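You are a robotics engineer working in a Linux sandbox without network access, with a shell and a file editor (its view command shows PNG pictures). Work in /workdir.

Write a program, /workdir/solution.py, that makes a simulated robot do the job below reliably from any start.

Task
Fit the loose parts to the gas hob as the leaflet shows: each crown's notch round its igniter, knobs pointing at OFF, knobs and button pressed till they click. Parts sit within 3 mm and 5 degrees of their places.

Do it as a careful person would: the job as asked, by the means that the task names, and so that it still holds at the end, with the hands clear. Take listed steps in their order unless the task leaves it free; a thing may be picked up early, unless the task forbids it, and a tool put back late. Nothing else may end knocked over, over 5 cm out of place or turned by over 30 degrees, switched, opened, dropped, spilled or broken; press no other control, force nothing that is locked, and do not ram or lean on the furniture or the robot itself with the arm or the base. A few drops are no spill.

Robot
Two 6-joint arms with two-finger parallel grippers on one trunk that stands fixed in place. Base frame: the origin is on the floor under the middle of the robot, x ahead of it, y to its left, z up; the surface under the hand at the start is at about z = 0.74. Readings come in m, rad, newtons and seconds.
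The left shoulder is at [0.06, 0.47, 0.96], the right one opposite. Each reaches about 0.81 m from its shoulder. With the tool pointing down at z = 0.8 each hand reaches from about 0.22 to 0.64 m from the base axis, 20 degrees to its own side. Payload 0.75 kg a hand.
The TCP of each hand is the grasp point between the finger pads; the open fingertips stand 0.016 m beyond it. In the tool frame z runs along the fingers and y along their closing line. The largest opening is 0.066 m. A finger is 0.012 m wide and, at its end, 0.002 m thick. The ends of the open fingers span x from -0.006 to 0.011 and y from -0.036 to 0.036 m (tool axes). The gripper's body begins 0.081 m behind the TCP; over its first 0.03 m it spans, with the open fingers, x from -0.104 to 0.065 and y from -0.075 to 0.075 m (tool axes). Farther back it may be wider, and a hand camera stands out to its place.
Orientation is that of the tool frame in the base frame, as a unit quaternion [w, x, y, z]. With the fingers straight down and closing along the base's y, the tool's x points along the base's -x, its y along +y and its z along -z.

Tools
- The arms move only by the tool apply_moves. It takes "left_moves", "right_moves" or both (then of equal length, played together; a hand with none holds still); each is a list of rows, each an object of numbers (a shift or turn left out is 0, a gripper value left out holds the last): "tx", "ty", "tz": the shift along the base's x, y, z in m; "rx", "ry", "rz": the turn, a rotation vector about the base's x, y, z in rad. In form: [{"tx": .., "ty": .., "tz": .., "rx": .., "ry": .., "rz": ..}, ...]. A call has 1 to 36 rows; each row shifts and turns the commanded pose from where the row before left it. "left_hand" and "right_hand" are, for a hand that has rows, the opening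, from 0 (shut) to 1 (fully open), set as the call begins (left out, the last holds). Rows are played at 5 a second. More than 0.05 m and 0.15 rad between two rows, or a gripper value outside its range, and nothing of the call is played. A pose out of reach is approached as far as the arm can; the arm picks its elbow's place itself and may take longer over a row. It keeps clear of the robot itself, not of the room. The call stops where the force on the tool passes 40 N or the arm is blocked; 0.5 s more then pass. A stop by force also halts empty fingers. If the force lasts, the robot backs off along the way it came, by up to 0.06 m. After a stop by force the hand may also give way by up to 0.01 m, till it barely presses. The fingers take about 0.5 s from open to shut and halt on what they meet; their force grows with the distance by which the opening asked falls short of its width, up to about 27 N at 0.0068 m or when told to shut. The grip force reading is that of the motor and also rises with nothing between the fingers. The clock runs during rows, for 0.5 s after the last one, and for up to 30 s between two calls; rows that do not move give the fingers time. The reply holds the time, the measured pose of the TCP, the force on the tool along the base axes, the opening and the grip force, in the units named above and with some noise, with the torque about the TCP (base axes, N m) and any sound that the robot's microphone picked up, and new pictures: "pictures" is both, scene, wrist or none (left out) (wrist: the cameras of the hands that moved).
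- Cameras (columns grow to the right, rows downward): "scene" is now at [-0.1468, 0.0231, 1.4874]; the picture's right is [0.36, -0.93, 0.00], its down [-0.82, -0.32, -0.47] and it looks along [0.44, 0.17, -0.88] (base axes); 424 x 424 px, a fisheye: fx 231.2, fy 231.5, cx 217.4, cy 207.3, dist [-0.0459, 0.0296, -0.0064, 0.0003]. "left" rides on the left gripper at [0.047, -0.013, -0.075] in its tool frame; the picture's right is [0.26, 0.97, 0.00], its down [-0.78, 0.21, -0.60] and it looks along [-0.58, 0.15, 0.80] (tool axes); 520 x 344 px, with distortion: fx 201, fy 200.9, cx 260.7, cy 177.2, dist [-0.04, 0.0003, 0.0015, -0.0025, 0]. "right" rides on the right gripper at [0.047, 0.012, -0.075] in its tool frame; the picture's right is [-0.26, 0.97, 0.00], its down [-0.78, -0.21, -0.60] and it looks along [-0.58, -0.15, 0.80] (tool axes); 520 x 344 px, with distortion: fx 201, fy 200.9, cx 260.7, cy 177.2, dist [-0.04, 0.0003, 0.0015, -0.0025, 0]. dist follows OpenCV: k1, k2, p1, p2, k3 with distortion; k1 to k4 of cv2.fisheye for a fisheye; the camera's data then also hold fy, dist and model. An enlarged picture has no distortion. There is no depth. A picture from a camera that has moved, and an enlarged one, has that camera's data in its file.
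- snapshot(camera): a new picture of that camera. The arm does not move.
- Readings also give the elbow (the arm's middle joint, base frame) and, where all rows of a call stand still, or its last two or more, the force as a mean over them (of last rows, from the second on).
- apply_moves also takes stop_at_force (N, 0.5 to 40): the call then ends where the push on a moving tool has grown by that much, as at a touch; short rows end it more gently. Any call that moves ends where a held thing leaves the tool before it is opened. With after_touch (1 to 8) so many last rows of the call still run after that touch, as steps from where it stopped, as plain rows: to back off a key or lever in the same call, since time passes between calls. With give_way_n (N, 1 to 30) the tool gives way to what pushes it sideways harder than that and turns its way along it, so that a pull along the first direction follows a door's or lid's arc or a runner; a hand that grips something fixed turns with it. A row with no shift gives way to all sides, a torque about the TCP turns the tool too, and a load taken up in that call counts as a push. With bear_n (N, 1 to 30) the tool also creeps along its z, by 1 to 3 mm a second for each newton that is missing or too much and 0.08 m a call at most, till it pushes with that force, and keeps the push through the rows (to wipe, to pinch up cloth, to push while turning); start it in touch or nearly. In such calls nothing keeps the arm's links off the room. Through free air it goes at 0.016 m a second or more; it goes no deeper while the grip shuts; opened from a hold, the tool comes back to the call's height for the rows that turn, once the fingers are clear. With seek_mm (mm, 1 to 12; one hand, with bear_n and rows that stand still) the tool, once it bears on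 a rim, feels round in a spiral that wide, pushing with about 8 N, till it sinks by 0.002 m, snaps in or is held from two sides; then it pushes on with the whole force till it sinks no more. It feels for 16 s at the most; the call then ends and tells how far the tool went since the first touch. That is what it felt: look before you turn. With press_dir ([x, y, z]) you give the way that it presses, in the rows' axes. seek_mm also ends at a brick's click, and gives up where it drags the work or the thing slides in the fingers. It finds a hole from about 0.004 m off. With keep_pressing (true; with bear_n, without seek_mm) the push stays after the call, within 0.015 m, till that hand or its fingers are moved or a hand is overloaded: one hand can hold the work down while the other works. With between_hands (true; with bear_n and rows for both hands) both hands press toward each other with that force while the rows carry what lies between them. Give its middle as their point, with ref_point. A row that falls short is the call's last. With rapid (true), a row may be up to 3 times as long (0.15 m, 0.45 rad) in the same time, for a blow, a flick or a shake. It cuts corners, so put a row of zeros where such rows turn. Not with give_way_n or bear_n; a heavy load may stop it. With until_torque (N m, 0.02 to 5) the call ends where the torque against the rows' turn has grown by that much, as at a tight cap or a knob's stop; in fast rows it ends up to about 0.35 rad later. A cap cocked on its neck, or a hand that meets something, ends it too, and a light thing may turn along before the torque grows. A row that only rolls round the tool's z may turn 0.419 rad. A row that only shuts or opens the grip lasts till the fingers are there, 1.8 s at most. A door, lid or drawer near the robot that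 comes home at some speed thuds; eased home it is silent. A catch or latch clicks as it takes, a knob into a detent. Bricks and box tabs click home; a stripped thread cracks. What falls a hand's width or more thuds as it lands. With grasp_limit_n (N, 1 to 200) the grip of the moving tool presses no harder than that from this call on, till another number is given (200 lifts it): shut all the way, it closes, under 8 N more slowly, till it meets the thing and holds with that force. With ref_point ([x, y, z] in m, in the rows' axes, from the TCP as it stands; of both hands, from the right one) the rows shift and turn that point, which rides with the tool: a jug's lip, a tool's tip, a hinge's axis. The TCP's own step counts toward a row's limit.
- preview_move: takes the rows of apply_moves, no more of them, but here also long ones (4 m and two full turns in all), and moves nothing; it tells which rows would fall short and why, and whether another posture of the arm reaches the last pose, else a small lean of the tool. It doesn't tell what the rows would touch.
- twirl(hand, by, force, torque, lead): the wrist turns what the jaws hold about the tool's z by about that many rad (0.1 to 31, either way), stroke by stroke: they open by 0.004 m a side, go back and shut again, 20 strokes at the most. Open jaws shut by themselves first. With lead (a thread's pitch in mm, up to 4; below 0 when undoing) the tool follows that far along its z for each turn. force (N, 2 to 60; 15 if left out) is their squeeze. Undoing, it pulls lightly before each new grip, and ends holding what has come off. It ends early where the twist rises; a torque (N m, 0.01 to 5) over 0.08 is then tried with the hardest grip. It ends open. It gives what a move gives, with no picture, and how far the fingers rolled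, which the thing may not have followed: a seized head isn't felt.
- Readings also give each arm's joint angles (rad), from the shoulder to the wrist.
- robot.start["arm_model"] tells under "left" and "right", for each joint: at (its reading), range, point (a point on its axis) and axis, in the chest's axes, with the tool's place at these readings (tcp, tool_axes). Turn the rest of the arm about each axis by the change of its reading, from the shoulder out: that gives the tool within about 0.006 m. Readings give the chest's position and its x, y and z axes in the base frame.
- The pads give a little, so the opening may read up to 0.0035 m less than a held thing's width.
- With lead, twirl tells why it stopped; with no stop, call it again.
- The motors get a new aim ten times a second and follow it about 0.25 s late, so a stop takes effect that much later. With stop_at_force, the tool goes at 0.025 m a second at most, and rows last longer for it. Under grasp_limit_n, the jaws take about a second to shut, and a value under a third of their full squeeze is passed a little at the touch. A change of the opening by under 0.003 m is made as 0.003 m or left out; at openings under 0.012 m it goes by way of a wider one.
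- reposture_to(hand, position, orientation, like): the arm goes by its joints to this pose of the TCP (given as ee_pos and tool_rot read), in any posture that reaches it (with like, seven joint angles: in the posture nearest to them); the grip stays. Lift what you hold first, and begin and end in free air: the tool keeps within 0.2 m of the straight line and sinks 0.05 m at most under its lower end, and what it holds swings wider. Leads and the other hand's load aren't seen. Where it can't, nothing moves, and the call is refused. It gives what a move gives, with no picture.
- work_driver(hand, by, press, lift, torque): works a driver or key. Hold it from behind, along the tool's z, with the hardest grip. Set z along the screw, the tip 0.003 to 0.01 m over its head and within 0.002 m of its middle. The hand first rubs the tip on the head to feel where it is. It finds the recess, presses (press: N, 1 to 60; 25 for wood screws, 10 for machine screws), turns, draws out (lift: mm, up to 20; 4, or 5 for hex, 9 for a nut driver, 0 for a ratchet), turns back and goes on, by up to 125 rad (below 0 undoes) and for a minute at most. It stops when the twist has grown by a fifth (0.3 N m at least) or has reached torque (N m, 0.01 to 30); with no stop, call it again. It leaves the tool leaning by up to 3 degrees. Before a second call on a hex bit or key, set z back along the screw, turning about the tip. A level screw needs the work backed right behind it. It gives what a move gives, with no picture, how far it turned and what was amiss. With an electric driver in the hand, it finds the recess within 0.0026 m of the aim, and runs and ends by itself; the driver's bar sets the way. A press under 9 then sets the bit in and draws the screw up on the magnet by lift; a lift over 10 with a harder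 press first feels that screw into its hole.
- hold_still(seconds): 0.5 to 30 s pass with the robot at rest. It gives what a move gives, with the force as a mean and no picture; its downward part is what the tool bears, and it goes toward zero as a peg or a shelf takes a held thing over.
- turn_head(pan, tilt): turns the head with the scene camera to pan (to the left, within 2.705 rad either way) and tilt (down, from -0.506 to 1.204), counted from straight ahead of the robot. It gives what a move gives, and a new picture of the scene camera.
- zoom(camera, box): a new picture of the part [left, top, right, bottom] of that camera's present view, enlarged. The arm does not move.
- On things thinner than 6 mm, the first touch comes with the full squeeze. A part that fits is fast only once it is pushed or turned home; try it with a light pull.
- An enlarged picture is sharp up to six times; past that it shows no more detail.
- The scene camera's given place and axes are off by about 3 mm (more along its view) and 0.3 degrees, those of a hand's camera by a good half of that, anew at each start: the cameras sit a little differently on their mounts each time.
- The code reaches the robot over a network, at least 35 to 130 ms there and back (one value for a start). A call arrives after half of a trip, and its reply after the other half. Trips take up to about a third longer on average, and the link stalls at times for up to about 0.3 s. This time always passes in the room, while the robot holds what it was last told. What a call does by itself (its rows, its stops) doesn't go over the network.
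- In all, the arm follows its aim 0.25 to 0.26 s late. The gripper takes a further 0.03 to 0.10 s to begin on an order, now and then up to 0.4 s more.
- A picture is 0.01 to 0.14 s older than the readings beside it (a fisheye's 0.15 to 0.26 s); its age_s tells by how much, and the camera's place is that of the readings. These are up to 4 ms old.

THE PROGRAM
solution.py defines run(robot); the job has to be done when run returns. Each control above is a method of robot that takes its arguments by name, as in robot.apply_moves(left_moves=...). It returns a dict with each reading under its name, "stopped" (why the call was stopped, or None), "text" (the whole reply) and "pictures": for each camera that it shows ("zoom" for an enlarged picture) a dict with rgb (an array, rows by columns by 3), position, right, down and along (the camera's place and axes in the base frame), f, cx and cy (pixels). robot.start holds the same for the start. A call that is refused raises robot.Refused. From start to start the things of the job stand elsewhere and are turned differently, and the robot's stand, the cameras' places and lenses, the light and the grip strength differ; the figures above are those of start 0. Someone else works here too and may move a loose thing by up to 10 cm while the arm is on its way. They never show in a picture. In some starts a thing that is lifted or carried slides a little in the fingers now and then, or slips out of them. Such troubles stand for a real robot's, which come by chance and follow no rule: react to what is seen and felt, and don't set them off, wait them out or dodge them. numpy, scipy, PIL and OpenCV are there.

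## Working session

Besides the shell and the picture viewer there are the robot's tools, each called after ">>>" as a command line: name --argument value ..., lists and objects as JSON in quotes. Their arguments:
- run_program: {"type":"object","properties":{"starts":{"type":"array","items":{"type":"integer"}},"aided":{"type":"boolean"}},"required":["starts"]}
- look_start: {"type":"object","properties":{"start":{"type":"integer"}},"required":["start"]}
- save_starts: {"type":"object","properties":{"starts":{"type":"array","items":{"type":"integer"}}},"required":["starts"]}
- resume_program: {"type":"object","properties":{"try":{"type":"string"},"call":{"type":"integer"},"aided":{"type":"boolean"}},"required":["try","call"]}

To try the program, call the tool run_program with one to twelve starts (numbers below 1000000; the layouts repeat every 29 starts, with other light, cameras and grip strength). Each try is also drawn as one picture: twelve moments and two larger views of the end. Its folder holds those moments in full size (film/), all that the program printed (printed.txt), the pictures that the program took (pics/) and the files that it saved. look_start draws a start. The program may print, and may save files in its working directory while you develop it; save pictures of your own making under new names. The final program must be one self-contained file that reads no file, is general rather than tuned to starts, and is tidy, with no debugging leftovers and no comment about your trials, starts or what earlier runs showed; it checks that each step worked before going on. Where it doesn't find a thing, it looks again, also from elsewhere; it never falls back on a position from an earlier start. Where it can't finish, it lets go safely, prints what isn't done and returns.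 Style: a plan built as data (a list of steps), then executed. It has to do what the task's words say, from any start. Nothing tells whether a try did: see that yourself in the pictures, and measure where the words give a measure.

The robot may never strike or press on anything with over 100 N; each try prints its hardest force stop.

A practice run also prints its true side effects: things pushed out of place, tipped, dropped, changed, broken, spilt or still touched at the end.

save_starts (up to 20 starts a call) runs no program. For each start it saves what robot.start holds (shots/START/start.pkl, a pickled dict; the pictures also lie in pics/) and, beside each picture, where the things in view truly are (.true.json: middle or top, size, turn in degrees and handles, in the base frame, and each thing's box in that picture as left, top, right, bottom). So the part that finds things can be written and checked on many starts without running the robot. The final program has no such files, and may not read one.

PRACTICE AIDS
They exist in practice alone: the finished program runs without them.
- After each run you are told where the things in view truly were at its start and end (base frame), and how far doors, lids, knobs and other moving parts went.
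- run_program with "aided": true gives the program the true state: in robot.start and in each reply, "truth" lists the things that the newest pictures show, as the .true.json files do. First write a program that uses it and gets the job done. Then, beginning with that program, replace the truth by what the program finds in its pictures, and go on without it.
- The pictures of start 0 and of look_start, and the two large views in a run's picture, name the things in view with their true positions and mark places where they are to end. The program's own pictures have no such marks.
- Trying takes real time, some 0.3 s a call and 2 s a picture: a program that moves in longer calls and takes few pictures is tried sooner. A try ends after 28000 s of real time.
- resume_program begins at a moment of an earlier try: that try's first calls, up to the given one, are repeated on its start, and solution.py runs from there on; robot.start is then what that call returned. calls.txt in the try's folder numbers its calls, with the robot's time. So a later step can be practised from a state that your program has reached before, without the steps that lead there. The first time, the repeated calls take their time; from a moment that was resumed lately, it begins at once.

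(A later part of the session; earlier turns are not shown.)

```bash
cd /workdir; cat src/j_job.py dev/hook.py dev/mk.sh
```

```text
# --------------------------------------------------------------- the plan

@dataclass(frozen=True, eq=False)
class Step:
    name: str
    kind: Kind
    seat: np.ndarray      # in the hob's frame
    depth: float          # how far above its seat the part begins to go in
    entry: float          # and from how far above it the part goes straight down


PLAN = [
    *(Step(f"{b.name} crown", CROWNS[b.size], pose(b.centre + mm(0, 0, 2.5), about_z(np.pi)), *mm(5, 21))
      for b in BURNERS),
    *(Step(f"{b.name} cap", CAPS[b.size], pose(b.centre + mm(0, 0, 20)), *mm(5.5, 14)) for b in BURNERS),
    *(Step(f"{b.name} pan support", SUPPORT, pose(b.centre + mm(0, 0, 0), about_z(np.pi / 4)), *mm(3.5, 25))
      for b in BURNERS),
    *(Step(f"{name} knob", KNOB, pose(centre + mm(0, 0, 4)), *mm(12, 21)) for name, centre in SPINDLES.items()),
    Step("spark button", BUTTON, pose(SPARK_STEM + mm(0, 0, 4)), *mm(9, 18)),
]
KINDS = [SUPPORT, CROWNS["medium"], CROWNS["small"], KNOB, BUTTON, CAPS["medium"], CAPS["small"]]


# ---------------------------------------------------------------- the job

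EXACT = np.zeros((6, 6))
LYING = spread(4 * MM, 0.7 * DEG, 10 * DEG, 0.8 * MM)     # the doubt about a part that has been seen before


class Trouble(Exception):
    """Something didn't go as planned; the step is begun again."""


def surroundings(place, radius, height):
    return carry(place, drum(radius / MM, 0, height / MM))


class Job:
    def __init__(self, robot):
        self.link = Link(robot)
        self.arms = [Arm(self.link, name) for name in ("left", "right")]
        self.room = None
        self.head = None          # the head's picture of the table, with the correction of its place
        self.out = list(self.arms)
        self.held = None          # the part in hand, and its place in the tool's frame

    # Getting about

    def travel(self, arm, goal, opening=None):
        """Moves to a pose, as low over everything on the way as is safe."""
        for other in [other for other in self.out if other is not arm]:
            self.park(other)
        self.out = [arm]
        self.cross(arm, goal, opening)

    def cross(self, arm, goal, opening=None):
        points = hand_points(max(arm.opening, opening or 0))[0]
        part = None
        if self.held:
            part, grip = self.held
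            points = np.vstack([points, carry(grip, np.vstack(part.kind.blocks))])
        tools = np.array([arm.tool, *arm.arc(arm.tool, goal)])
        if self.room:
            lift = Terrain(self.room, without=part).depths(tools, points, 3).max(axis=-1)
            needed = ndimage.maximum_filter1d(tools[:, 2, 3] + np.minimum(lift + 6 * MM, 0.1), 3)
            ridge = np.minimum(np.maximum.accumulate(needed), np.maximum.accumulate(needed[::-1])[::-1])
            tools[:, 2, 3] = np.maximum(tools[:, 2, 3], ridge)
        reply = arm.follow([*tools, goal], opening=opening)
        if reply["stopped"]:
            raise Trouble(f"the {arm.name} arm was stopped: {reply['stopped']}")

    def park(self, arm):
        self.cross(arm, pose([0.27, arm.kinematics.shoulder[1], 1.08], DOWN))

    # Finding things

    def find_hob(self):
        for pan, tilt in ((0.35, 0.85), (0.6, 0.75), (0.0, 0.75), (0.35, 1.05)):
            picture = Picture(self.link.call("turn_head", pan=pan, tilt=tilt)["pictures"]["scene"])
            found = search(picture, HOB_SHAPE, 2 * MM, np.array([0.45, 0.2, TABLE + HOB_HEIGHT]), 0.35,
                           np.arange(-20, 21, 4) * DEG, 4 * MM)
            for _, place in found[:2]:
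                box = frame_box(picture, picture.locate(carry(place, HOB_SHAPE.rows[:, :3])), 5)
                close = self.link.picture("scene", box)
                fit = fit_shape([close], HOB_SHAPE, inverse(close.camera) @ place, spread(6 * MM, DEG))
                if fit.matched > 0.4:
                    seen = close.camera @ fit.place
                    hob = upright(seen, TABLE + HOB_HEIGHT)
                    self.head = picture, hob @ inverse(seen)
                    picture.camera = hob @ inverse(seen) @ picture.camera
                    self.room = Room(hob, find_leaflet(picture, hob))
                    return
        raise Trouble("the hob is not to be seen")

    def locate_hand(self, arm, pictures, keep=2):
        """Corrects the arm's readings by the hob, and the parts on it, as these pictures show them."""
        shape = HOB_SHAPE
        for part in self.room.parts:
            if self.held and part is self.held[0]:
                continue
            if part.place[2, 3] > TABLE + 0.02:
                for picture in pictures:
                    picture.cover(part.kind.blocks, inverse(picture.camera) @ part.place)
        fit = fit_shape(pictures, shape, *arm.expect(pictures[0], self.room.hob, EXACT), keep=keep)
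        if fit.matched < 0.35 or fit.count < 40:
            return False
        arm.learn(pictures, self.room.hob, EXACT, fit)
        return True

    def calibrate(self, arm):
        """Learns the errors of an arm's readings from views of the hob, each lower than the last."""
        toward = self.room.hob[:2, 3] - arm.kinematics.shoulder[:2]
        yaw, radius = np.arctan2(toward[1], toward[0]), np.clip(norm(toward) - 0.15, 0.25, 0.52)
        good = 0
        for height, swing, tilt, farther in ((1.02, 0, 0, 0), (0.93, 0.6, 0, 0), (0.93, -0.3, 0.4, 0.08),
                                             (1.0, 0.3, 0.3, 0.04), (0.97, -0.5, 0, 0)):
            spot_below = arm.kinematics.shoulder + about_z(yaw)[:, 0] * (radius + farther)
            self.travel(arm, pose([*spot_below[:2], height if good else 1.02], tool_rotation(yaw + swing, tilt)))
            good += self.locate_hand(arm, [arm.look()], keep=8)
            if good == 3:
                return
        if not good:
            raise Trouble(f"the {arm.name} camera doesn't find the hob")

    def missing(self):
        return [kind for kind in KINDS
                if sum(part.kind is kind for part in self.room.parts) < sum(step.kind is kind for step in PLAN)]

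    def scan(self, picture, centre, reach):
        """Adds to the room the missing parts that a picture shows round centre."""
        corners = centre + reach * np.array([[0, 0, 0], [1, 1, 0], [1, -1, 0], [-1, 1, 0], [-1, -1, 0]])
        for kind in self.missing():
            for floor in np.unique(self.room.floor(corners)):
                for place, turn_known in spot(picture, kind, np.r_[centre[:2], floor], reach, self.room.taken()):
                    if self.room.floor(place[:3, 3]) == floor:
                        self.room.parts.append(Part(kind, place, turn_known))

    def survey_by_head(self):
        picture, correction = self.head
        for y, x in itertools.product((-0.36, -0.58, 0.36, 0.58), (-0.1, 0.04, 0.18)):
            centre = np.r_[self.room.hob[:2, 3] + [x, y], TABLE]
            box = frame_box(picture, picture.locate(centre + box_corners(0.14)), 0)
            if box and self.missing():
                close = self.link.picture("scene", box)
                close.camera = correction @ close.camera
                self.scan(close, centre, 0.14)

    def survey_by_hands(self, done):
        """Looks over the table with the hands' cameras till done() says that enough has been found."""
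        rows = (0.4, 0.58, -0.33, -0.48, -0.63) if SUPPORT in self.missing() else (-0.33, -0.48, -0.63, 0.4, 0.58)
        for side, y, x in itertools.product(range(2), (*rows, -0.12, 0.12), (-0.12, 0.04, 0.19)):
            if done():
                return
            centre = carry(self.room.hob, [x, y, 0])
            centre[2] = self.room.floor(centre)
            if self.view(centre, 0.25, side):
                self.scan(self.out[0].look(centre + box_corners(0.13)), centre, 0.14)

    def view(self, point, distance, side=0, arms=None):
        """Brings a hand's camera to one of the best places for seeing a point; gives the arm."""
        terrain = Terrain(self.room)
        views = [(cost + 0.3 * (arm not in self.out), arm, tool)
                 for arm in arms or self.arms for cost, tool in viewpoints(arm, terrain, point, distance)]
        if side >= len(views):
            return None
        _, arm, tool = sorted(views, key=lambda view: view[0])[side]
        self.travel(arm, tool, WIDEST)
        return arm

    def measure(self, arm, part, keep=2):
        """Fits a loose part in a close picture; tells whether it lies about where it was."""
        kind = part.kind
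        picture = arm.look(surroundings(part.place, kind.radius + 12 * MM, kind.height))
        expected, covariance = arm.expect(picture, part.place, LYING)
        fit, mark = fit_part(picture, kind, expected, covariance, keep)
        if not kind.looks_right(picture, fit, mark):
            return False
        place = turned(part.place, heading(inverse(expected) @ fit.place))
        place = upright(arm.learn([picture], place, LYING, fit), part.place[2, 3])
        if kind.period and mark < kind.clear_mark:
            place[:3, :3] = part.place[:3, :3]
        part.place, part.turn_known = place, part.turn_known or mark >= kind.clear_mark
        return True

    def lose(self, part):
        """Forgets a part that isn't where it was, and looks for it round there."""
        self.room.parts.remove(part)
        for side in range(3):
            arm = self.view(part.place[:3, 3], 0.25, side)
            if arm and part.kind in self.missing():
                self.scan(arm.look(), part.place[:3, 3], 0.16)
            if part.kind not in self.missing():
                return

    # Handling

    def pick(self, leg):
        arm, part, kind = leg.arm, leg.part, leg.part.kind
        planned = part.place
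        self.travel(arm, shifted(planned @ leg.grasp @ pose([0, 0, -0.05]), mm(0, 0, 15)), kind.approach)
        if not self.measure(arm, part):
            self.lose(part)
            raise Trouble(f"the {kind.name} isn't where it was")
        change = gap(planned, part.place)
        if norm(change[:3]) > 15 * MM or norm(change[3:]) > 12 * DEG:
            raise Trouble(f"the {kind.name} lies otherwise than planned for")
        clear = (kind.height - kind.hold + 16 * MM) * UP
        arm.settle(shifted(part.place @ leg.grasp, clear + mm(0, 0, 6)), 2 * MM, 4 * MM)
        if not self.measure(arm, part, keep=0):
            self.lose(part)
            raise Trouble(f"the {kind.name} isn't where it was")
        tool = part.place @ leg.grasp
        hold = carry(tool, PAD)
        arm.settle(shifted(tool, clear), 2 * MM, 3 * MM)
        arm.steer(PAD, hold + clear - mm(0, 0, 5))
        arm.trim(PAD, hold, 0.6 * MM)
        for _ in range(3):
            arm.steer(PAD, hold)
            miss = hold - carry(arm.tool, PAD)
            if norm(miss[:2]) < 1.2 * MM and abs(miss[2]) < 1.3 * MM:
                break
        arm.grip(0)
        if abs(arm.opening + 1.8 * MM - kind.width) > 2.5 * MM:
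            part.failures.append((arm, tool[:3, :3]))
            self.let_go(arm, kind.approach)
            raise Trouble(f"the fingers missed the {kind.name}")
        self.held = part, inverse(arm.tool) @ part.place
        arm.line(shifted(arm.tool, mm(0, 0, 25)))

    def let_go(self, arm, opening):
        arm.line(arm.tool)
        arm.grip(opening)
        self.held = None
        arm.line(shifted(arm.tool, mm(0, 0, 30)))

    def measure_held(self, arm, picture):
        """Finds where the part lies in the hand."""
        part, grip = self.held
        expected = inverse(arm.mount) @ grip
        for doubt, keep in ((spread(1.2 * MM, 2 * DEG), 0), (spread(4 * MM, 8 * DEG), 6)):
            fit = fit_shape([picture], part.kind.shape, expected, doubt, keep)
            if fit.matched > 0.5 - 0.03 * keep:
                self.held = part, arm.mount @ fit.place
                return
        raise Trouble(f"the {part.kind.name} doesn't lie in the hand as it should")

    def aim(self, arm, goal):
        """The tool's pose that puts the part in hand on the goal."""
        part, grip = self.held
        if not part.kind.period:
            goal = turned(goal, heading(inverse(goal) @ arm.tool @ grip))
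        return goal @ inverse(grip)

    def put(self, leg, step):
        arm, part, kind = leg.arm, leg.part, leg.part.kind
        entry = (step.entry if leg.final else 10 * MM) * UP
        self.travel(arm, shifted(leg.goal @ inverse(self.held[1]), entry + mm(0, 0, 18)))
        for _ in range(1 + leg.final):
            close = arm.look(surroundings(arm.tool @ self.held[1], kind.radius + 10 * MM, kind.height))
            self.measure_held(arm, close)
            if leg.final:
                pictures = [arm.look(), close]
                for picture in pictures:
                    picture.cover(kind.blocks, inverse(arm.mount) @ self.held[1])
                self.locate_hand(arm, pictures)
            arm.settle(shifted(self.aim(arm, leg.goal), entry), 1.5 * MM, 2.5 * MM)
        foot, seat = self.held[1][:3, 3], leg.goal[:3, 3]
        if leg.final:
            self.insert(arm, step, foot, seat)
        else:
            arm.steer(foot, seat + mm(0, 0, 4))
            arm.steer(foot, seat - mm(0, 0, 1), touching=True)
        part.place = leg.goal
        self.let_go(arm, kind.release)

    def insert(self, arm, step, foot, seat):
        arm.steer(foot, seat + (step.depth + 3 * MM) * UP)
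        arm.trim(foot, seat, 0.3 * MM)
        for _ in range(8):
            before = carry(arm.tool, foot)[2] - seat[2]
            arm.steer(foot, seat + max(before - 4 * MM, -2 * MM) * UP, touching=True)
            after = carry(arm.tool, foot)[2] - seat[2]
            if after < 1 * MM or before - after < 0.7 * MM:
                break
        if after > step.depth - 2 * MM:
            self.seek(arm, foot, seat)
        if step.kind.clicks:
            self.press(arm, foot, seat)

    def seek(self, arm, foot, seat):
        reply = arm._play([arm.reading], rest=3, bear_n=8, seek_mm=3, press_dir=[0, 0, -1])
        LOG("SEEK", md(carry(arm.tool, foot) - seat), arm.force.round(0), reply["text"][:300].replace("\n", " | "))
        reply = arm._play([arm.reading], rest=10, bear_n=1, press_dir=[0, 0, -1])
        LOG("EASE", md(carry(arm.tool, foot) - seat), arm.force.round(0))
        arm.slack = np.zeros(6)

    def press(self, arm, foot, seat):
        for force in (8, 14, 20, 26, 32, 38):
            reply = arm.push(foot, force)
            LOG("push", force, md(carry(arm.tool, foot) - seat), arm.force.round(0), [k for k in reply if "ea" in k or "so" in k])
            if "snap" in reply["text"] or reply["stopped"]:
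                break

    def check(self, arm, part, step):
        """Whether a picture shows the part on its seat."""
        kind = part.kind
        self.travel(arm, shifted(arm.tool @ pose([0, 0, -0.03]), mm(0, 0, 10)), WIDEST)
        pictures = [arm.look(), arm.look(surroundings(part.place, kind.radius + 15 * MM, kind.height))]
        doubt = spread(2 * MM, 3 * DEG, 4 * DEG, 3 * MM)
        fit = fit_shape(pictures[1:], kind.shape, *arm.expect(pictures[1], part.place, doubt), keep=2)
        for picture in pictures:
            picture.cover(kind.blocks, fit.place)
        self.locate_hand(arm, pictures)
        part.seen = pictures[0].camera @ fit.place
        return True

    # The whole job

    def prepare(self):
        for arm in self.arms:
            self.park(arm)
        self.out = []
        self.find_hob()
        self.survey_by_head()
        for arm in self.arms[::-1]:
            self.calibrate(arm)
        self.survey_by_hands(lambda: not self.missing())

    def do(self, step):
        seat = self.room.hob @ step.seat
        for _ in range(5):
            try:
                parts = [part for part in self.room.parts if part.kind is step.kind and not part.step]
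                if not parts:
                    return False
                leg = min((choose_leg(self.arms, self.room, part, seat) for part in parts), key=lambda leg: leg.cost)
                if not np.isfinite(leg.cost):
                    return False
                self.pick(leg)
                self.put(leg, step)
                if leg.final and self.check(leg.arm, leg.part, step):
                    leg.part.step = step
                    return True
            except Trouble as trouble:
                if self.held:
                    self.let_go(self.out[0], WIDEST)
        return False


def box_corners(half):
    return half * np.array([[1, 1, 0], [1, -1, 0], [-1, 1, 0], [-1, -1, 0]])


def run(robot):
    job = Job(robot)
    job.prepare()
    for step in PLAN:
        if not job.do(step):
            print(f"Not done: {step.name}")
    for arm in job.arms:
        job.park(arm)

# ---- debug hooks (never part of the final program)
import pickle, time, functools, traceback
np.set_printoptions(precision=4, suppress=True, linewidth=200)
_log = open('log.txt', 'w'); _st = dict(n=0, calls=0, pic=0, t0=time.time(), job=None, depth=0)
def LOG(*a): print('%4d' % _st['calls'], ' ' * _st['depth'], *a, file=_log, flush=True)
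def md(g): return '[' + ' '.join('%.1f' % v for v in np.asarray(g) * [1e3, 1e3, 1e3, 57.3, 57.3, 57.3][:len(g)]) + ']'
def _dump(p):
    d = {k: v for k, v in p.__dict__.items() if k not in ('rgb', '_blurred', 'hidden')}; d['hidden'] = np.packbits(p.hidden); return d
def _wrap(owner, name, after=None, before=None):
    f = getattr(owner, name) if not isinstance(owner, dict) else owner.get(name)
    if f is None: return
    def g(*a, **k):
        pre = before(*a, **k) if before else None
        _st['depth'] += 1
        try: r = f(*a, **k)
        finally: _st['depth'] -= 1
        if after: after(r, pre, *a, **k)
        return r
    if isinstance(owner, dict): owner[name] = g
    else: setattr(owner, name, g)
def _call(r, pre, self, name, **k):
    _st['calls'] += 1
    if r.get('stopped'): LOG('STOPPED', name, r['stopped'])
    for line in r.get('text', '').split('\n'):
        if any(w in line.lower() for w in ('heard', 'short')): LOG('TEXT', line[:220])
    if 'truth' in r: _st['truth'] = r['truth']
_wrap(Link, 'call', _call)
def _pic(r, pre, self, camera, box=None):
    r.number = _st['calls']; r.name = camera if box is None else 'zoom'
_wrap(Link, 'picture', _pic)
_fits = open('fits.pkl', 'wb')
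def _sname(shape):
    if shape is HOB_SHAPE: return 'hob'
    for k in KINDS:
        if shape is k.shape or shape is k.outline: return k.name
    return 'other'
def _rec(pics, shape, fit, e, c, note=''):
    if not hasattr(pics[0], 'number'): return
    pickle.dump(dict(pics=[_dump(p) for p in pics], shape=_sname(shape), rows=shape.rows if _sname(shape) == 'other' else None, solids=shape.solids, place=fit.place, e=e, c=c, matched=fit.matched, count=fit.count, note=note, call=_st['calls']), _fits); _fits.flush()
    R = np.kron(np.eye(2), pics[0].camera[:3, :3])
    LOG('fit', pics[0].number, _sname(shape), 'm%.2f n%.0f' % (fit.matched, fit.count), md(R @ gap(e, fit.place)), note)
def _fs(r, pre, pics, shape, e, c, *a, **k):
    if not _st.get('inpart'): _rec(pics, shape, r, e, c)
_wrap(globals(), 'fit_shape', _fs)
def _fp0(*a, **k): _st['inpart'] = True
def _fp(r, pre, pic, kind, e, c, *a, **k):
    _st['inpart'] = False
    ok = kind.looks_right(pic, *r)
    if ok or not _st.get('inspot'): _rec([pic], kind.shape, r[0], e, c, 'mark %.2f %s' % (r[1], 'ok' if ok else 'NO'))
_wrap(globals(), 'fit_part', _fp, _fp0)
def _sp0(*a, **k): _st['inspot'] = True
def _sp(r, pre, pic, kind, *a, **k):
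    _st['inspot'] = False
_wrap(globals(), 'spot', _sp, _sp0)
def _mv(r, pre, self, tool, *a, **k):
    LOG('settle' if isinstance(r, bool) else 'line', r if isinstance(r, bool) else '', md(gap(tool, self.tool)), 'F', self.force.round(0), 'n', _st['calls'] - pre) if (isinstance(r, bool) or not _st.get('insettle')) else None
    if isinstance(r, bool): _st['insettle'] = False
def _se0(*a, **k): _st['insettle'] = True; return _st['calls']
_wrap(Arm, 'settle', _mv, _se0); _wrap(Arm, 'line', _mv, lambda *a, **k: _st['calls'])
_wrap(Arm, 'grip', lambda r, pre, self, o, **k: LOG('grip %.1f -> %.1f' % (o * 1e3, self.opening * 1e3), md(gap(pre, self.tool))), lambda self, *a, **k: self.tool)
def _rel(job, p): return md(np.r_[(inverse(job.room.hob) @ p)[:3, 3], turn_of(p[:3, :3])])
_wrap(Job, 'cross', lambda r, pre, self, arm, goal, *a, **k: LOG('cross', arm.name, goal[:3, 3].round(3), 'miss', md(gap(goal, arm.tool))))
def _leg(self, leg, *a):
    t = leg.part.place @ leg.grasp
    LOG('LEG', leg.arm.name, leg.part.kind.name, 'from', _rel(self, leg.part.place), 'to', _rel(self, leg.goal), 'final' if leg.final else 'relay', 'cost %.1f tilt %.0f' % (leg.cost, np.arcsin(-t[2, 0]) / DEG), 'q', leg.arm.joints_for(t)[0].round(2))
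_wrap(Job, 'pick', None, _leg)
_wrap(Job, 'do', lambda r, pre, self, step: LOG('END', step.name, r, '%.0fs' % (time.time() - _st['t0'])), lambda self, step: LOG('STEP', step.name))
def _prep(r, pre, self):
    LOG('hob', self.room.hob[:3, 3], '%.2f' % (heading(self.room.hob) / DEG), 'leaflet', np.round(self.room.leaflet, 3), [a.errors[:9].round(3) for a in self.arms])
    for p in self.room.parts: LOG('part', p.kind.name, _rel(self, p.place), p.turn_known)
_wrap(Job, 'prepare', _prep)
def _in0(*a, **k): _st['insettle'] = True
def _steer(r, pre, self, point, target, **k):
    _st['insettle'] = False
    LOG('steer', md(carry(self.tool, point) - target), 'dz %.1f' % (1e3 * (target[2] - pre)), 'F', self.force.round(0))
_wrap(Arm, 'steer', _steer, lambda self, point, *a, **k: (_in0(), carry(self.tool, point)[2])[1])
_wrap(Job, 'insert', lambda r, pre, self, arm, step, foot, seat, *a: LOG('INSERTED', r, md(carry(arm.tool, foot) - seat)))
_wrap(Job, 'check', lambda r, pre, self, arm, part, step, *a, **k: LOG('CHECK', step.name, r, md(gap(self.room.hob @ step.seat, getattr(part, 'seen', part.place)))))
_Tr = Trouble.__init__
def _tr(self, *a): _Tr(self, *a); LOG('TROUBLE', *a)
Trouble.__init__ = _tr
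#!/bin/sh
# mk.sh            -> final solution.py ; mk.sh dbg [extra.py] -> with debug hooks
cd /workdir; cat src/[a-z]_*.py | python3 -c "import sys; open('solution.py','w').write(sys.stdin.read().rstrip()+'\n')"
if [ "$1" = dbg ]; then cat dev/hook.py $2 >> solution.py; fi
python3 -c "import ast; ast.parse(open('solution.py').read())"
```

```bash
cd /workdir; cp -r src /workdir/src_bak1; ls runs; cat dev/vf.py dev/ins.py dev/lib.py; ls runs/016_start13; grep -h FOOT runs/016*/log.txt
```

```text
002_start1
004_start0
005_start0
006_start0
007_start0
007_start13
007_start2
007_start6
007_start7
008_start0
009_start0
009_start4
009_start9
010_start0
010_start7
011_start0
012_start17
012_start2
012_start6
013_start6
014_start0
015_start13
015_start2
015_start9
016_start11
016_start13
016_start2
016_start4
016_start6
016_start7
"""vf.py run call[:k] ... -> view/a.png with the fits drawn (green fit, red expected)"""
exec(open('/workdir/dev/lib.py').read())
def records(run):
    f=open(f'/workdir/runs/{run}/fits.pkl','rb'); L=[]
    while True:
        try: L.append(pickle.load(f))
        except Exception: return L
import functools
@functools.cache
def files_of(run):
    calls=[l.split() for l in open(f'/workdir/runs/{run}/calls.txt')]
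    N=[int(c[0]) for c in calls if c[3] in('zoom','snapshot','turn_head')]
    F=sorted((f for f in glob.glob(f'/workdir/runs/{run}/pics/*.png') if not os.path.basename(f).startswith('000')),key=lambda f:int(os.path.basename(f).split('_')[0]))
    return dict(zip(N,F))
def picture_of(run,d):
    p=Picture.__new__(Picture); p.__dict__.update(d); p._blurred={}
    p.rgb=cv2.imread(files_of(run)[d["number"]])[:,:,::-1].copy()
    p.hidden=np.unpackbits(d['hidden'])[:p.rgb.shape[0]*p.rgb.shape[1]].reshape(p.rgb.shape[:2])>0
    return p
def shape_of(r):
    if r['shape']=='hob': return HOB_SHAPE
    if r['shape']=='other':
        s=Shape(); s.rows=r['rows']; s.solids=r['solids']; return s
    return [k for k in KINDS if k.name==r['shape']][0].shape
if __name__=='__main__':
    args=sys.argv[1:]; scale=1; cols=3; L=[]; run=None; raw=False
    for a in args:
        if a[0]=='x': scale=float(a[1:]); continue
        if a[0]=='c': cols=int(a[1:]); continue
        if a=='raw': raw=not raw; continue
        if 'start' in a: run=a; R=records(run); continue
        n,_,k=a.partition(':'); M=[r for r in R if r['pics'][0]['number']==int(n)]
        if not M:
            L.append(cv2.resize(cv2.imread(files_of(run)[int(n)]),None,fx=scale,fy=scale)); continue
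        items=[M[int(k)]] if k else M
        p=picture_of(run,items[0]['pics'][0])
        L.append(draw(p,[] if raw else [(shape_of(r),r['place'],(0,255,0)) for r in items],scale,'%s %s m%.2f %s'%(n,items[-1]['shape'],items[-1]['matched'],items[-1]['note'])))
    grid(L,min(cols,len(L)))
import re,sys,glob
pat=sys.argv[2]
for f in sorted(glob.glob(f'runs/{sys.argv[1]}_start*/log.txt')):
    L=open(f).read().split('\n'); step=None; out=[]; leg=''
    for l in L:
        t=l.split()
        if len(t)<2: continue
        if t[1]=='STEP': step=' '.join(t[2:])
        if t[1]=='LEG': leg=t[2][0]+re.search(r'tilt (\S+)',l).group(1); out=[]
        if t[1]=='settle': out=[]
        g=re.search(r'\[(\S+) (\S+) (\S+)\]',l); F=re.findall(r'(-?\d+)\.\]',l)
        if t[1]=='steer': out.append('%s,%s,%s|%s'%(*g.groups(),F[-1]))
        if t[1] in('SEEK','EASE'): out.append('%s %s,%s,%s'%(t[1],*g.groups()))
        if t[1]=='push': out.append('P%s:%s|%s'%(t[2],g.group(3),F[0]))
        if t[1]=='TEXT' and 'heard' in l: out.append('SNAP' if 'snap' in l else l[l.index('heard'):][:30])
        if t[1]=='STOPPED': out.append('STOP')
        if t[1]=='INSERTED': last=' '.join(out[-int(sys.argv[3]):])
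        if t[1]=='CHECK' and re.search(pat,step): print(f.split('start')[1].split('/')[0],step,leg,last,'=>',l[l.index('['):])
import pickle,glob,sys,time,os
for f in sorted(glob.glob('/workdir/src/[a-z]_*.py')): exec(compile(open(f).read(),f,'exec'))
np.set_printoptions(precision=4,suppress=True,linewidth=170)
def load(f): return pickle.load(open(f,'rb'))
def quat(q): return Rotation.from_quat([q[1],q[2],q[3],q[0]]).as_matrix()
def readpose(r,h): return pose(r[h+'_ee_pos'],quat(r[h+'_tool_rot']))
def draw(pic,items,scale=2,text=None):
    im=cv2.resize(np.ascontiguousarray(pic.rgb[:,:,::-1]),None,fx=scale,fy=scale,interpolation=cv2.INTER_CUBIC)
    im=(255*(im/255.)**0.7).astype(np.uint8)
    m=cv2.resize(pic.hidden.astype(np.uint8),None,fx=scale,fy=scale,interpolation=cv2.INTER_NEAREST)
    cv2.drawContours(im,cv2.findContours(m,cv2.RETR_LIST,cv2.CHAIN_APPROX_NONE)[0],-1,(255,0,255),1)
    for shape,place,col in items:
        rows=visible_edges(pic,shape,place)
        for u in pic.pixels(carry(place,rows[:,:3])):
            cv2.circle(im,tuple(np.rint(((u+.5)*scale-.5)*16).astype(int)),12,col,-1,cv2.LINE_AA,4)
    if text: cv2.putText(im,text,(3,14),0,.5,(0,255,255),1)
    return im
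def grid(L,cols,f='/workdir/view/a.png'):
    h=max(i.shape[0] for i in L); w=max(i.shape[1] for i in L)
    L=[np.pad(i,((0,h-i.shape[0]),(0,w-i.shape[1]),(0,0))) for i in L]
    while len(L)%cols: L.append(L[0]*0)
    cv2.imwrite(f,np.vstack([np.hstack(L[i:i+cols]) for i in range(0,len(L),cols)]))
_mounts={}
def mount_of(run,h):
    if (run,h) not in _mounts:
        s=int(run.rstrip('/').split('start')[-1]); d=load(f'/workdir/shots/{s}/start.pkl'); P=Picture(d['pictures'][h]); e=inverse(P.camera)@readpose(d,h)
        _mounts[run,h]=inverse(fit_shape([P],finger_shape(.066),e,spread(1.5*MM,.15*DEG)).place)
    return _mounts[run,h]
def handpic(run,n,h):
    p=load(f'/workdir/runs/{run}/{n}.pkl'); P=Picture(p); P.read=p['read']; P.tool=readpose(P.read,h); P.mount=mount_of(run,h)
    P.cover(finger_blocks(P.read[h+'_grip_width']),inverse(P.mount)); return P
def plot(series,w=330,h=230,title='',lines=True):
    im=np.full((h,w,3),255,np.uint8); A=np.vstack([np.c_[x,y] for x,y in series]); lo,hi=A.min(0),A.max(0); hi=np.maximum(hi,lo+1e-9)
    f=lambda p:(int(30+(p[0]-lo[0])/(hi[0]-lo[0])*(w-40)),int(h-18-(p[1]-lo[1])/(hi[1]-lo[1])*(h-36)))
    cv2.line(im,f((lo[0],0)),f((hi[0],0)),(200,200,200)); cv2.line(im,f((0,lo[1])),f((0,hi[1])),(200,200,200))
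    for (x,y),c in zip(series,[(200,0,0),(0,0,220),(0,150,0),(150,0,150),(0,150,150),(0,0,0)]*5):
        P=[f(p) for p in zip(x,y)]
        for p in P: cv2.circle(im,p,2,c,-1)
        if lines:
            for a,b in zip(P,P[1:]): cv2.line(im,a,b,c)
    cv2.putText(im,'%s x[%.3g,%.3g] y[%.3g,%.3g]'%(title,lo[0],hi[0],lo[1],hi[1]),(2,12),0,.4,(0,0,0)); return im
def kept(f):
    D,k=load(f); L=[]
    for d in D:
        p=Picture.__new__(Picture); p.__dict__.update(d); L.append(p)
    return L,k
def mmdeg(g): return (g*[1e3,1e3,1e3,57.3,57.3,57.3]).round(1)
calls.txt
film
film.png
fits.pkl
log.txt
pics
printed.txt
solution.py
 354   FOOT 354
 393   FOOT 393
 288   FOOT 288
 394   FOOT 394
 398   FOOT 398
```

```bash
cd /workdir; for r in runs/016*; do echo "== $r"; grep -E "STEP|LEG|TROUBLE|STOPPED|CHECK|END|part |hob \[" $r/log.txt | cut -c1-150 | grep -E "TROUBLE|STOPPED|END.*False"; done
```

```text
== runs/016_start11
 408    STOPPED apply_moves stopped in row 4 (left hand): the force on the tool passed its limit at 40 N (the readings are from after the stop); the c
 408    TROUBLE the left arm was stopped: stopped in row 4 (left hand): the force on the tool passed its limit at 40 N (the readings are from after th
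 428    STOPPED apply_moves stopped in row 5 (left hand): the force on the tool passed its limit at 40 N (the readings are from after the stop); the c
 428    TROUBLE the left arm was stopped: stopped in row 5 (left hand): the force on the tool passed its limit at 40 N (the readings are from after th
 435    TROUBLE the pan support isn't where it was
 452    STOPPED apply_moves stopped in row 9 (left hand): the force on the tool passed its limit at 40 N (the readings are from after the stop); the c
 452    TROUBLE the left arm was stopped: stopped in row 9 (left hand): the force on the tool passed its limit at 40 N (the readings are from after th
 459    TROUBLE the pan support isn't where it was
 459  END rear right pan support False 712s
 595    TROUBLE the knob isn't where it was
 632    TROUBLE the spark button isn't where it was
== runs/016_start13
 278    TROUBLE the medium cap isn't where it was
 288    TROUBLE the medium cap isn't where it was
 301    TROUBLE the medium cap isn't where it was
 478    TROUBLE the knob isn't where it was
 520    STOPPED apply_moves stopped in row 5 (right hand): the force on the tool passed its limit at 40 N (the readings are from after the stop); the 
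== runs/016_start2
  99    TROUBLE the medium crown lies otherwise than planned for
 247    TROUBLE the medium cap isn't where it was
 247  END rear right cap False 306s
 517    STOPPED apply_moves stopped in row 3 (left hand): it sank and bears again, or is held from two sides; the commanded pose is now the measured o
== runs/016_start4
  53    TROUBLE the small crown lies otherwise than planned for
  55    TROUBLE the small crown lies otherwise than planned for
  62    TROUBLE the small crown isn't where it was
  71    TROUBLE the small crown isn't where it was
  71  END front crown False 104s
 129    STOPPED apply_moves stopped in row 3 (left hand): it sank and bears again, or is held from two sides; the commanded pose is now the measured o
 172    TROUBLE the medium crown isn't where it was
 176    TROUBLE the medium crown isn't where it was
 179    TROUBLE the medium crown lies otherwise than planned for
 184    TROUBLE the medium crown isn't where it was
 184  END rear right crown False 276s
 306    TROUBLE the medium cap isn't where it was
 385    STOPPED apply_moves stopped in row 3 (left hand): it sank and bears again, or is held from two sides; the commanded pose is now the measured o
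 458    STOPPED apply_moves stopped in row 3 (left hand): it sank and bears again, or is held from two sides; the commanded pose is now the measured o
 539    STOPPED apply_moves stopped in row 5 (right hand): the force on the tool passed its limit at 40 N (the readings are from after the stop); the 
 572    STOPPED apply_moves stopped in row 3 (right hand): it sank and bears again, or is held from two sides; the commanded pose is now the measured 
== runs/016_start6
  71    TROUBLE the medium crown isn't where it was
  85   TROUBLE the medium crown doesn't lie in the hand as it should
  96    TROUBLE the medium crown isn't where it was
 137  END rear right crown False 255s
 168    STOPPED apply_moves stopped in row 3 (left hand): it sank and bears again, or is held from two sides; the commanded pose is now the measured o
 198     STOPPED apply_moves stopped in row 2 (left hand): the force on the tool passed its limit at 40 N (the readings are from after the stop); the 
 205     STOPPED apply_moves stopped in row 2 (left hand): the force on the tool passed its limit at 40 N (the readings are from after the stop); the 
 209      STOPPED apply_moves stopped in row 4 (left hand): the force on the tool passed its limit at 40 N (the readings are from after the stop); the
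 228    TROUBLE the medium cap isn't where it was
 354    STOPPED apply_moves stopped in row 3 (left hand): it sank and bears again, or is held from two sides; the commanded pose is now the measured o
 588    STOPPED apply_moves stopped in row 3 (left hand): it sank and bears again, or is held from two sides; the commanded pose is now the measured o
 595    STOPPED apply_moves stopped in row 4 (left hand): the force on the tool passed its limit at 42 N (the readings are from after the stop); the c
== runs/016_start7
  29    TROUBLE the small crown lies otherwise than planned for
  74    TROUBLE the medium crown lies otherwise than planned for
  97    STOPPED apply_moves stopped in row 3 (left hand): it sank and bears again, or is held from two sides; the commanded pose is now the measured o
 143    STOPPED apply_moves stopped in row 14 (left hand): the held thing left the tool; the commanded pose is now the measured one
 143    TROUBLE the left arm was stopped: stopped in row 14 (left hand): the held thing left the tool; the commanded pose is now the measured one
 157    TROUBLE the medium crown isn't where it was
 157  END rear right crown False 247s
 166    TROUBLE the small cap isn't where it was
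 203    TROUBLE the small cap isn't where it was
 502    STOPPED apply_moves stopped in row 3 (right hand): it sank and bears again, or is held from two sides; the commanded pose is now the measured 
 634    STOPPED apply_moves stopped in row 3 (left hand): it sank and bears again, or is held from two sides; the commanded pose is now the measured o
 679    STOPPED apply_moves stopped in row 4 (right hand): the force on the tool passed its limit at 46 N (the readings are from after the stop); the 
```

```bash
cd /workdir; sed -n '1,140p' runs/016_start4/log.txt | cut -c1-170 | grep -vE "other m" | tail -100
```

```text
  28   fit 28 hob m0.71 n301 [-0.3 -0.6 -0.0 -0.1 0.0 -0.1] 
  28  hob [0.4876 0.1493 0.783 ] 0.05 leaflet [ 0.713 -0.132  0.43 ] [array([-0.018, -0.   ,  0.002,  0.064,  0.019,  0.055,  0.001,  0.003, -0.003]), array([ 0.001,  0. 
  28  part medium crown [-37.8 -335.8 -43.0 0.0 0.0 101.6] True
  28  part knob [-133.4 -476.0 -43.0 0.0 0.0 -82.1] True
  28  part knob [-124.9 -341.5 -43.0 0.0 0.0 -35.8] True
  28  part knob [-23.9 -443.4 -43.0 0.0 0.0 -48.0] True
  28  part small crown [61.5 -309.9 -43.0 0.0 0.0 100.1] True
  28  part medium cap [65.4 -459.2 -43.0 0.0 0.0 -0.0] True
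  28  part medium crown [201.8 -323.9 -43.0 0.0 0.0 -74.0] False
  28  part medium cap [206.6 -448.0 -43.0 0.0 0.0 0.0] True
  28  part small cap [-102.5 -602.3 -43.0 0.0 0.0 0.0] True
  28  part spark button [139.7 -550.9 -43.0 0.0 0.0 0.0] True
  28  part pan support [-106.4 350.3 -43.0 0.0 0.0 41.9] True
  28  part pan support [109.1 346.8 -43.0 0.0 0.0 22.0] True
  28  part pan support [76.9 558.8 -43.0 0.0 0.0 -45.6] True
  28  STEP front crown
  28   LEG right small crown from [61.5 -309.9 -43.0 0.0 0.0 100.1] to [-80.1 -129.2 0.0 0.0 0.0 135.0] relay cost 2.4 tilt 16 q [ 0.56  0.87  1.21 -0.04  0.82  0.27]
  29    cross left [0.27 0.47 1.08] miss [0.3 -0.6 -1.4 -0.2 -0.2 -0.1]
  30    cross right [ 0.538 -0.166  0.833] miss [-3.5 -0.8 -4.5 -0.2 0.2 0.6]
  31    fit 31 small crown m0.71 n105 [1.0 -1.2 -0.5 0.0 -0.2 -2.0] mark 0.35 ok
  33    settle True [1.8 -0.2 -1.5 -0.0 -0.3 -0.1] F [-1. -1. -3.] n 2
  34    fit 34 small crown m0.69 n100 [0.6 0.2 -0.8 0.1 -0.2 -2.0] mark 0.35 ok
  35    settle True [0.6 0.2 0.0 0.2 -0.2 -0.2] F [2. 2. 3.] n 1
  36    steer [0.3 0.2 0.1] dz -5.0 F [2. 1. 4.]
  37    steer [-3.1 -2.1 -4.5] dz -12.6 F [-12.  -9.   2.]
  38    steer [-1.4 0.0 -3.9] dz 4.5 F [ 6.  3. -6.]
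  39    steer [-0.6 0.5 -1.4] dz 3.9 F [ 1.  1. -7.]
  40    grip 0.0 -> 42.8 [1.2 -0.9 0.9 -0.3 -0.3 0.1]
  41    line  [0.9 0.5 -0.5 -0.0 -0.0 0.1] F [ 4.  3. -7.] n 1
  42   cross right [0.409 0.021 0.841] miss [-1.0 0.7 1.3 0.8 0.1 0.4]
  43   fit 43 small crown m0.54 n62 [1.3 -0.8 -0.5 0.6 -0.4 -0.0] 
  45   settle True [0.4 1.1 1.4 -0.2 -0.2 0.1] F [ 5.  6. -3.] n 2
  46   steer [-0.1 -1.0 -1.6] dz -7.4 F [ 1. -0.  4.]
  47   steer [-0.1 -0.7 2.9] dz -3.4 F [-1. -1.  8.]
  48   line  [0.0 0.0 0.0 0.0 0.0 0.0] F [2. 2. 7.] n 1
  49   grip 56.0 -> 55.8 [-1.2 -1.5 -2.9 -0.4 0.2 0.0]
  50   line  [-0.9 -0.6 -3.8 -0.3 0.4 -0.1] F [ 0.  2. -6.] n 1
  50   LEG left small crown from [-80.1 -129.2 0.0 0.0 0.0 135.0] to [-88.0 60.0 2.5 -0.0 -0.0 -180.0] final cost 0.4 tilt 8 q [ 0.93  0.84  1.08 -0.04  1.06 -0.2 ]
  51    cross right [ 0.27 -0.47  1.08] miss [2.7 3.2 17.4 -0.2 -1.9 -0.1]
  52    cross left [0.405 0.024 0.877] miss [-1.2 0.6 -9.3 1.3 0.6 -0.3]
  53    fit 53 small crown m0.58 n104 [-1.1 1.4 2.6 -0.2 -0.1 24.8] mark 0.53 ok
  53    TROUBLE the small crown lies otherwise than planned for
  53   LEG left small crown from [-82.0 -127.7 0.0 0.0 0.0 159.8] to [-88.0 60.0 2.5 -0.0 -0.0 -180.0] final cost 0.4 tilt 8 q [ 0.94  0.83  1.09 -0.07  1.06 -0.01]
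  54    cross left [0.403 0.025 0.877] miss [0.4 -0.8 -9.0 0.9 0.4 -0.3]
  55    fit 55 small crown m0.61 n110 [-0.2 0.1 1.3 -0.1 -0.1 -28.6] mark 0.52 ok
  55    TROUBLE the small crown lies otherwise than planned for
  55   LEG left small crown from [-82.4 -127.6 0.0 0.0 0.0 131.2] to [-88.0 60.0 2.5 -0.0 -0.0 -180.0] final cost 0.4 tilt 8 q [ 0.94  0.83  1.09 -0.07  1.06  0.02]
  56    cross left [0.402 0.025 0.877] miss [0.7 -0.5 -0.1 -0.2 -0.3 0.1]
  57    fit 57 small crown m0.63 n116 [-0.4 -0.2 0.9 -0.1 0.1 0.1] mark 0.51 ok
  59    settle True [-0.9 -0.4 -0.7 -0.0 0.0 -0.0] F [-10.  14.   1.] n 2
  60    fit 60 small crown m0.50 n82 [-0.4 0.2 0.1 -0.2 -0.0 25.6] mark 0.70 NO
  61    cross left [0.402 0.057 0.946] miss [-0.5 -0.0 -2.8 4.1 1.1 -0.1]
  62     fit 62 small crown m0.57 n102 [0.2 -0.5 1.1 -0.0 0.2 132.0] mark 0.28 ok
  62    TROUBLE the small crown isn't where it was
  62   LEG left small crown from [-81.4 -129.4 0.0 0.0 0.0 132.0] to [-88.0 60.0 2.5 -0.0 -0.0 -180.0] final cost 0.4 tilt 8 q [ 0.94  0.84  1.07 -0.08  1.07  0.03]
  63    cross left [0.403 0.023 0.877] miss [-1.9 -1.3 3.6 1.5 3.9 -0.7]
  64    fit 64 small crown m0.59 n110 [-1.3 1.7 1.1 -0.2 -0.1 -0.7] mark 0.47 ok
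  68    settle True [0.8 0.3 0.8 -0.2 0.0 0.3] F [  8. -11.  -4.] n 4
  69    fit 69 small crown m0.55 n91 [-0.4 -0.0 -0.1 -0.1 -0.1 7.7] mark 0.58 NO
  70    cross left [0.402 0.057 0.946] miss [1.9 1.2 0.3 3.7 1.3 -0.2]
  71     fit 71 small crown m0.62 n111 [0.1 -0.5 1.1 0.0 0.3 136.0] mark 0.26 ok
  71    TROUBLE the small crown isn't where it was
  71  END front crown False 104s
  71  STEP rear left crown
  71   LEG right medium crown from [-37.8 -335.8 -43.0 0.0 0.0 101.6] to [-120.0 -29.2 0.0 0.0 0.0 60.0] relay cost 3.3 tilt 32 q [ 0.39  0.7   1.64  0.78  0.87 -1.81]
  72    cross left [0.27 0.47 1.08] miss [2.6 -3.8 16.4 -1.9 1.3 -0.4]
  73    cross right [ 0.456 -0.214  0.828] miss [-3.8 -1.1 -6.1 -0.2 1.0 -0.1]
  74    fit 74 medium crown m0.71 n133 [4.1 -3.2 -2.1 -0.2 0.6 159.8] mark 0.18 ok
  80    settle False [2.3 2.0 3.7 0.3 -0.5 0.0] F [-10.  -4.   2.] n 6
  81    fit 81 medium crown m0.67 n125 [0.1 0.4 -1.3 -0.1 0.2 144.0] mark 0.08 ok
  82    settle True [0.8 0.6 1.0 -0.0 -0.3 0.1] F [ 1. -0.  4.] n 1
  83    steer [-0.1 0.3 0.5] dz -6.0 F [ 2. -0.  4.]
  84    steer [-1.1 -0.0 -1.0] dz -13.0 F [-1. -1.  5.]
  85    grip 0.0 -> 55.1 [0.1 0.1 -0.2 -0.0 0.1 -0.3]
  86    line  [-2.0 -1.1 -5.1 -0.3 0.5 0.6] F [ 5.  2. -7.] n 1
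  87   cross right [0.366 0.12  0.84 ] miss [0.1 -0.2 -4.1 -2.2 -0.8 0.1]
  88   fit 88 medium crown m0.38 n59 [-0.3 -0.7 -1.3 -0.3 0.7 -0.0] 
  88   fit 88 medium crown m0.50 n79 [0.0 -0.5 -2.1 0.9 -1.2 0.1] 
  93   settle True [-1.1 0.4 0.1 0.1 -0.0 -0.0] F [-3. -7. -0.] n 5
  94   steer [-0.4 0.4 4.2] dz -6.1 F [1. 1. 4.]
  95   steer [-1.0 -0.8 1.0] dz -9.2 F [ -7. -15.   5.]
  96   line  [0.0 0.1 -0.0 -0.0 -0.0 0.1] F [-4. -6.  4.] n 1
  97   grip 66.0 -> 65.9 [-0.3 -0.3 -0.5 -0.1 0.1 -0.0]
  98   line  [-0.1 -0.5 -5.6 -0.3 0.2 -0.2] F [ 0.  1. -6.] n 1
  98   LEG left medium crown from [-120.0 -29.2 0.0 0.0 0.0 60.0] to [88.0 145.0 2.5 -0.0 -0.0 -180.0] final cost 0.3 tilt 8 q [ 0.82  0.57  1.59  0.1   0.93 -1.44]
  99    cross right [ 0.27 -0.47  1.08] miss [0.6 5.7 20.0 0.1 -2.0 0.3]
 100    cross left [0.37  0.124 0.877] miss [-4.0 3.0 -7.0 1.0 1.2 -0.2]
 101    fit 101 medium crown m0.72 n161 [-3.1 0.8 0.4 -0.5 0.1 -0.9] mark 0.93 ok
 104    settle True [-0.8 0.8 -1.7 0.2 0.0 -0.1] F [ 7. -9. -5.] n 3
 105    fit 105 medium crown m0.70 n149 [-0.4 -0.2 -0.2 -0.5 0.1 -0.2] mark 0.93 ok
 106    settle True [-0.1 1.1 2.8 -0.2 0.1 0.0] F [ 0. -1.  4.] n 1
 107    steer [0.6 -0.6 -1.6] dz -7.8 F [ 0. -1.  4.]
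 108    steer [0.4 -0.6 -0.4] dz 0.0 F [ 2. -1.  4.]
 109    steer [-0.5 0.7 -0.9] dz 0.0 F [ 2. -2.  3.]
 110    steer [-0.7 1.0 -0.4] dz 0.0 F [-4.  3.  1.]
 111    steer [-0.4 1.0 0.1] dz 0.0 F [-6.  5.  1.]
 112    steer [0.9 -0.2 -0.4] dz -9.4 F [ 0. -1.  5.]
 113    grip 0.0 -> 55.1 [-0.1 0.1 -0.4 0.0 0.1 -0.1]
 114    line  [-0.8 1.5 -4.8 0.3 0.3 0.4] F [ 0.  1. -7.] n 1
 115   cross left [0.577 0.295 0.854] miss [-1.5 -1.6 -2.0 2.6 1.3 -0.2]
```

```bash
cd /workdir; python3 dev/vf.py raw x1 c3 016_start2 354 016_start4 393 016_start6 288 016_start7 394 016_start13 398 016_start11 354; grep -l FOOT runs/016*/log.txt | xargs grep -H FOOT
```

```text
runs/016_start11/log.txt: 354   FOOT 354
runs/016_start13/log.txt: 393   FOOT 393
runs/016_start2/log.txt: 288   FOOT 288
runs/016_start4/log.txt: 394   FOOT 394
runs/016_start7/log.txt: 398   FOOT 398Traceback (most recent call last):
  File "/workdir/dev/vf.py", line 34, in <module>
    L.append(cv2.resize(cv2.imread(files_of(run)[int(n)]),None,fx=scale,fy=scale)); continue
                                   ~~~~~~~~~~~~~^^^^^^^^
KeyError: 354
```

```bash
cd /workdir; python3 dev/vf.py raw x1 c3 016_start11 354 016_start13 393 016_start2 288 016_start4 394 016_start7 398 && echo ok; cp view/a.png view/b.png;  python3 dev/vf.py x1 c3 016_start4 31 34 53 55 60 69 74 81 88:1 && echo ok
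```

```text
ok
ok
```

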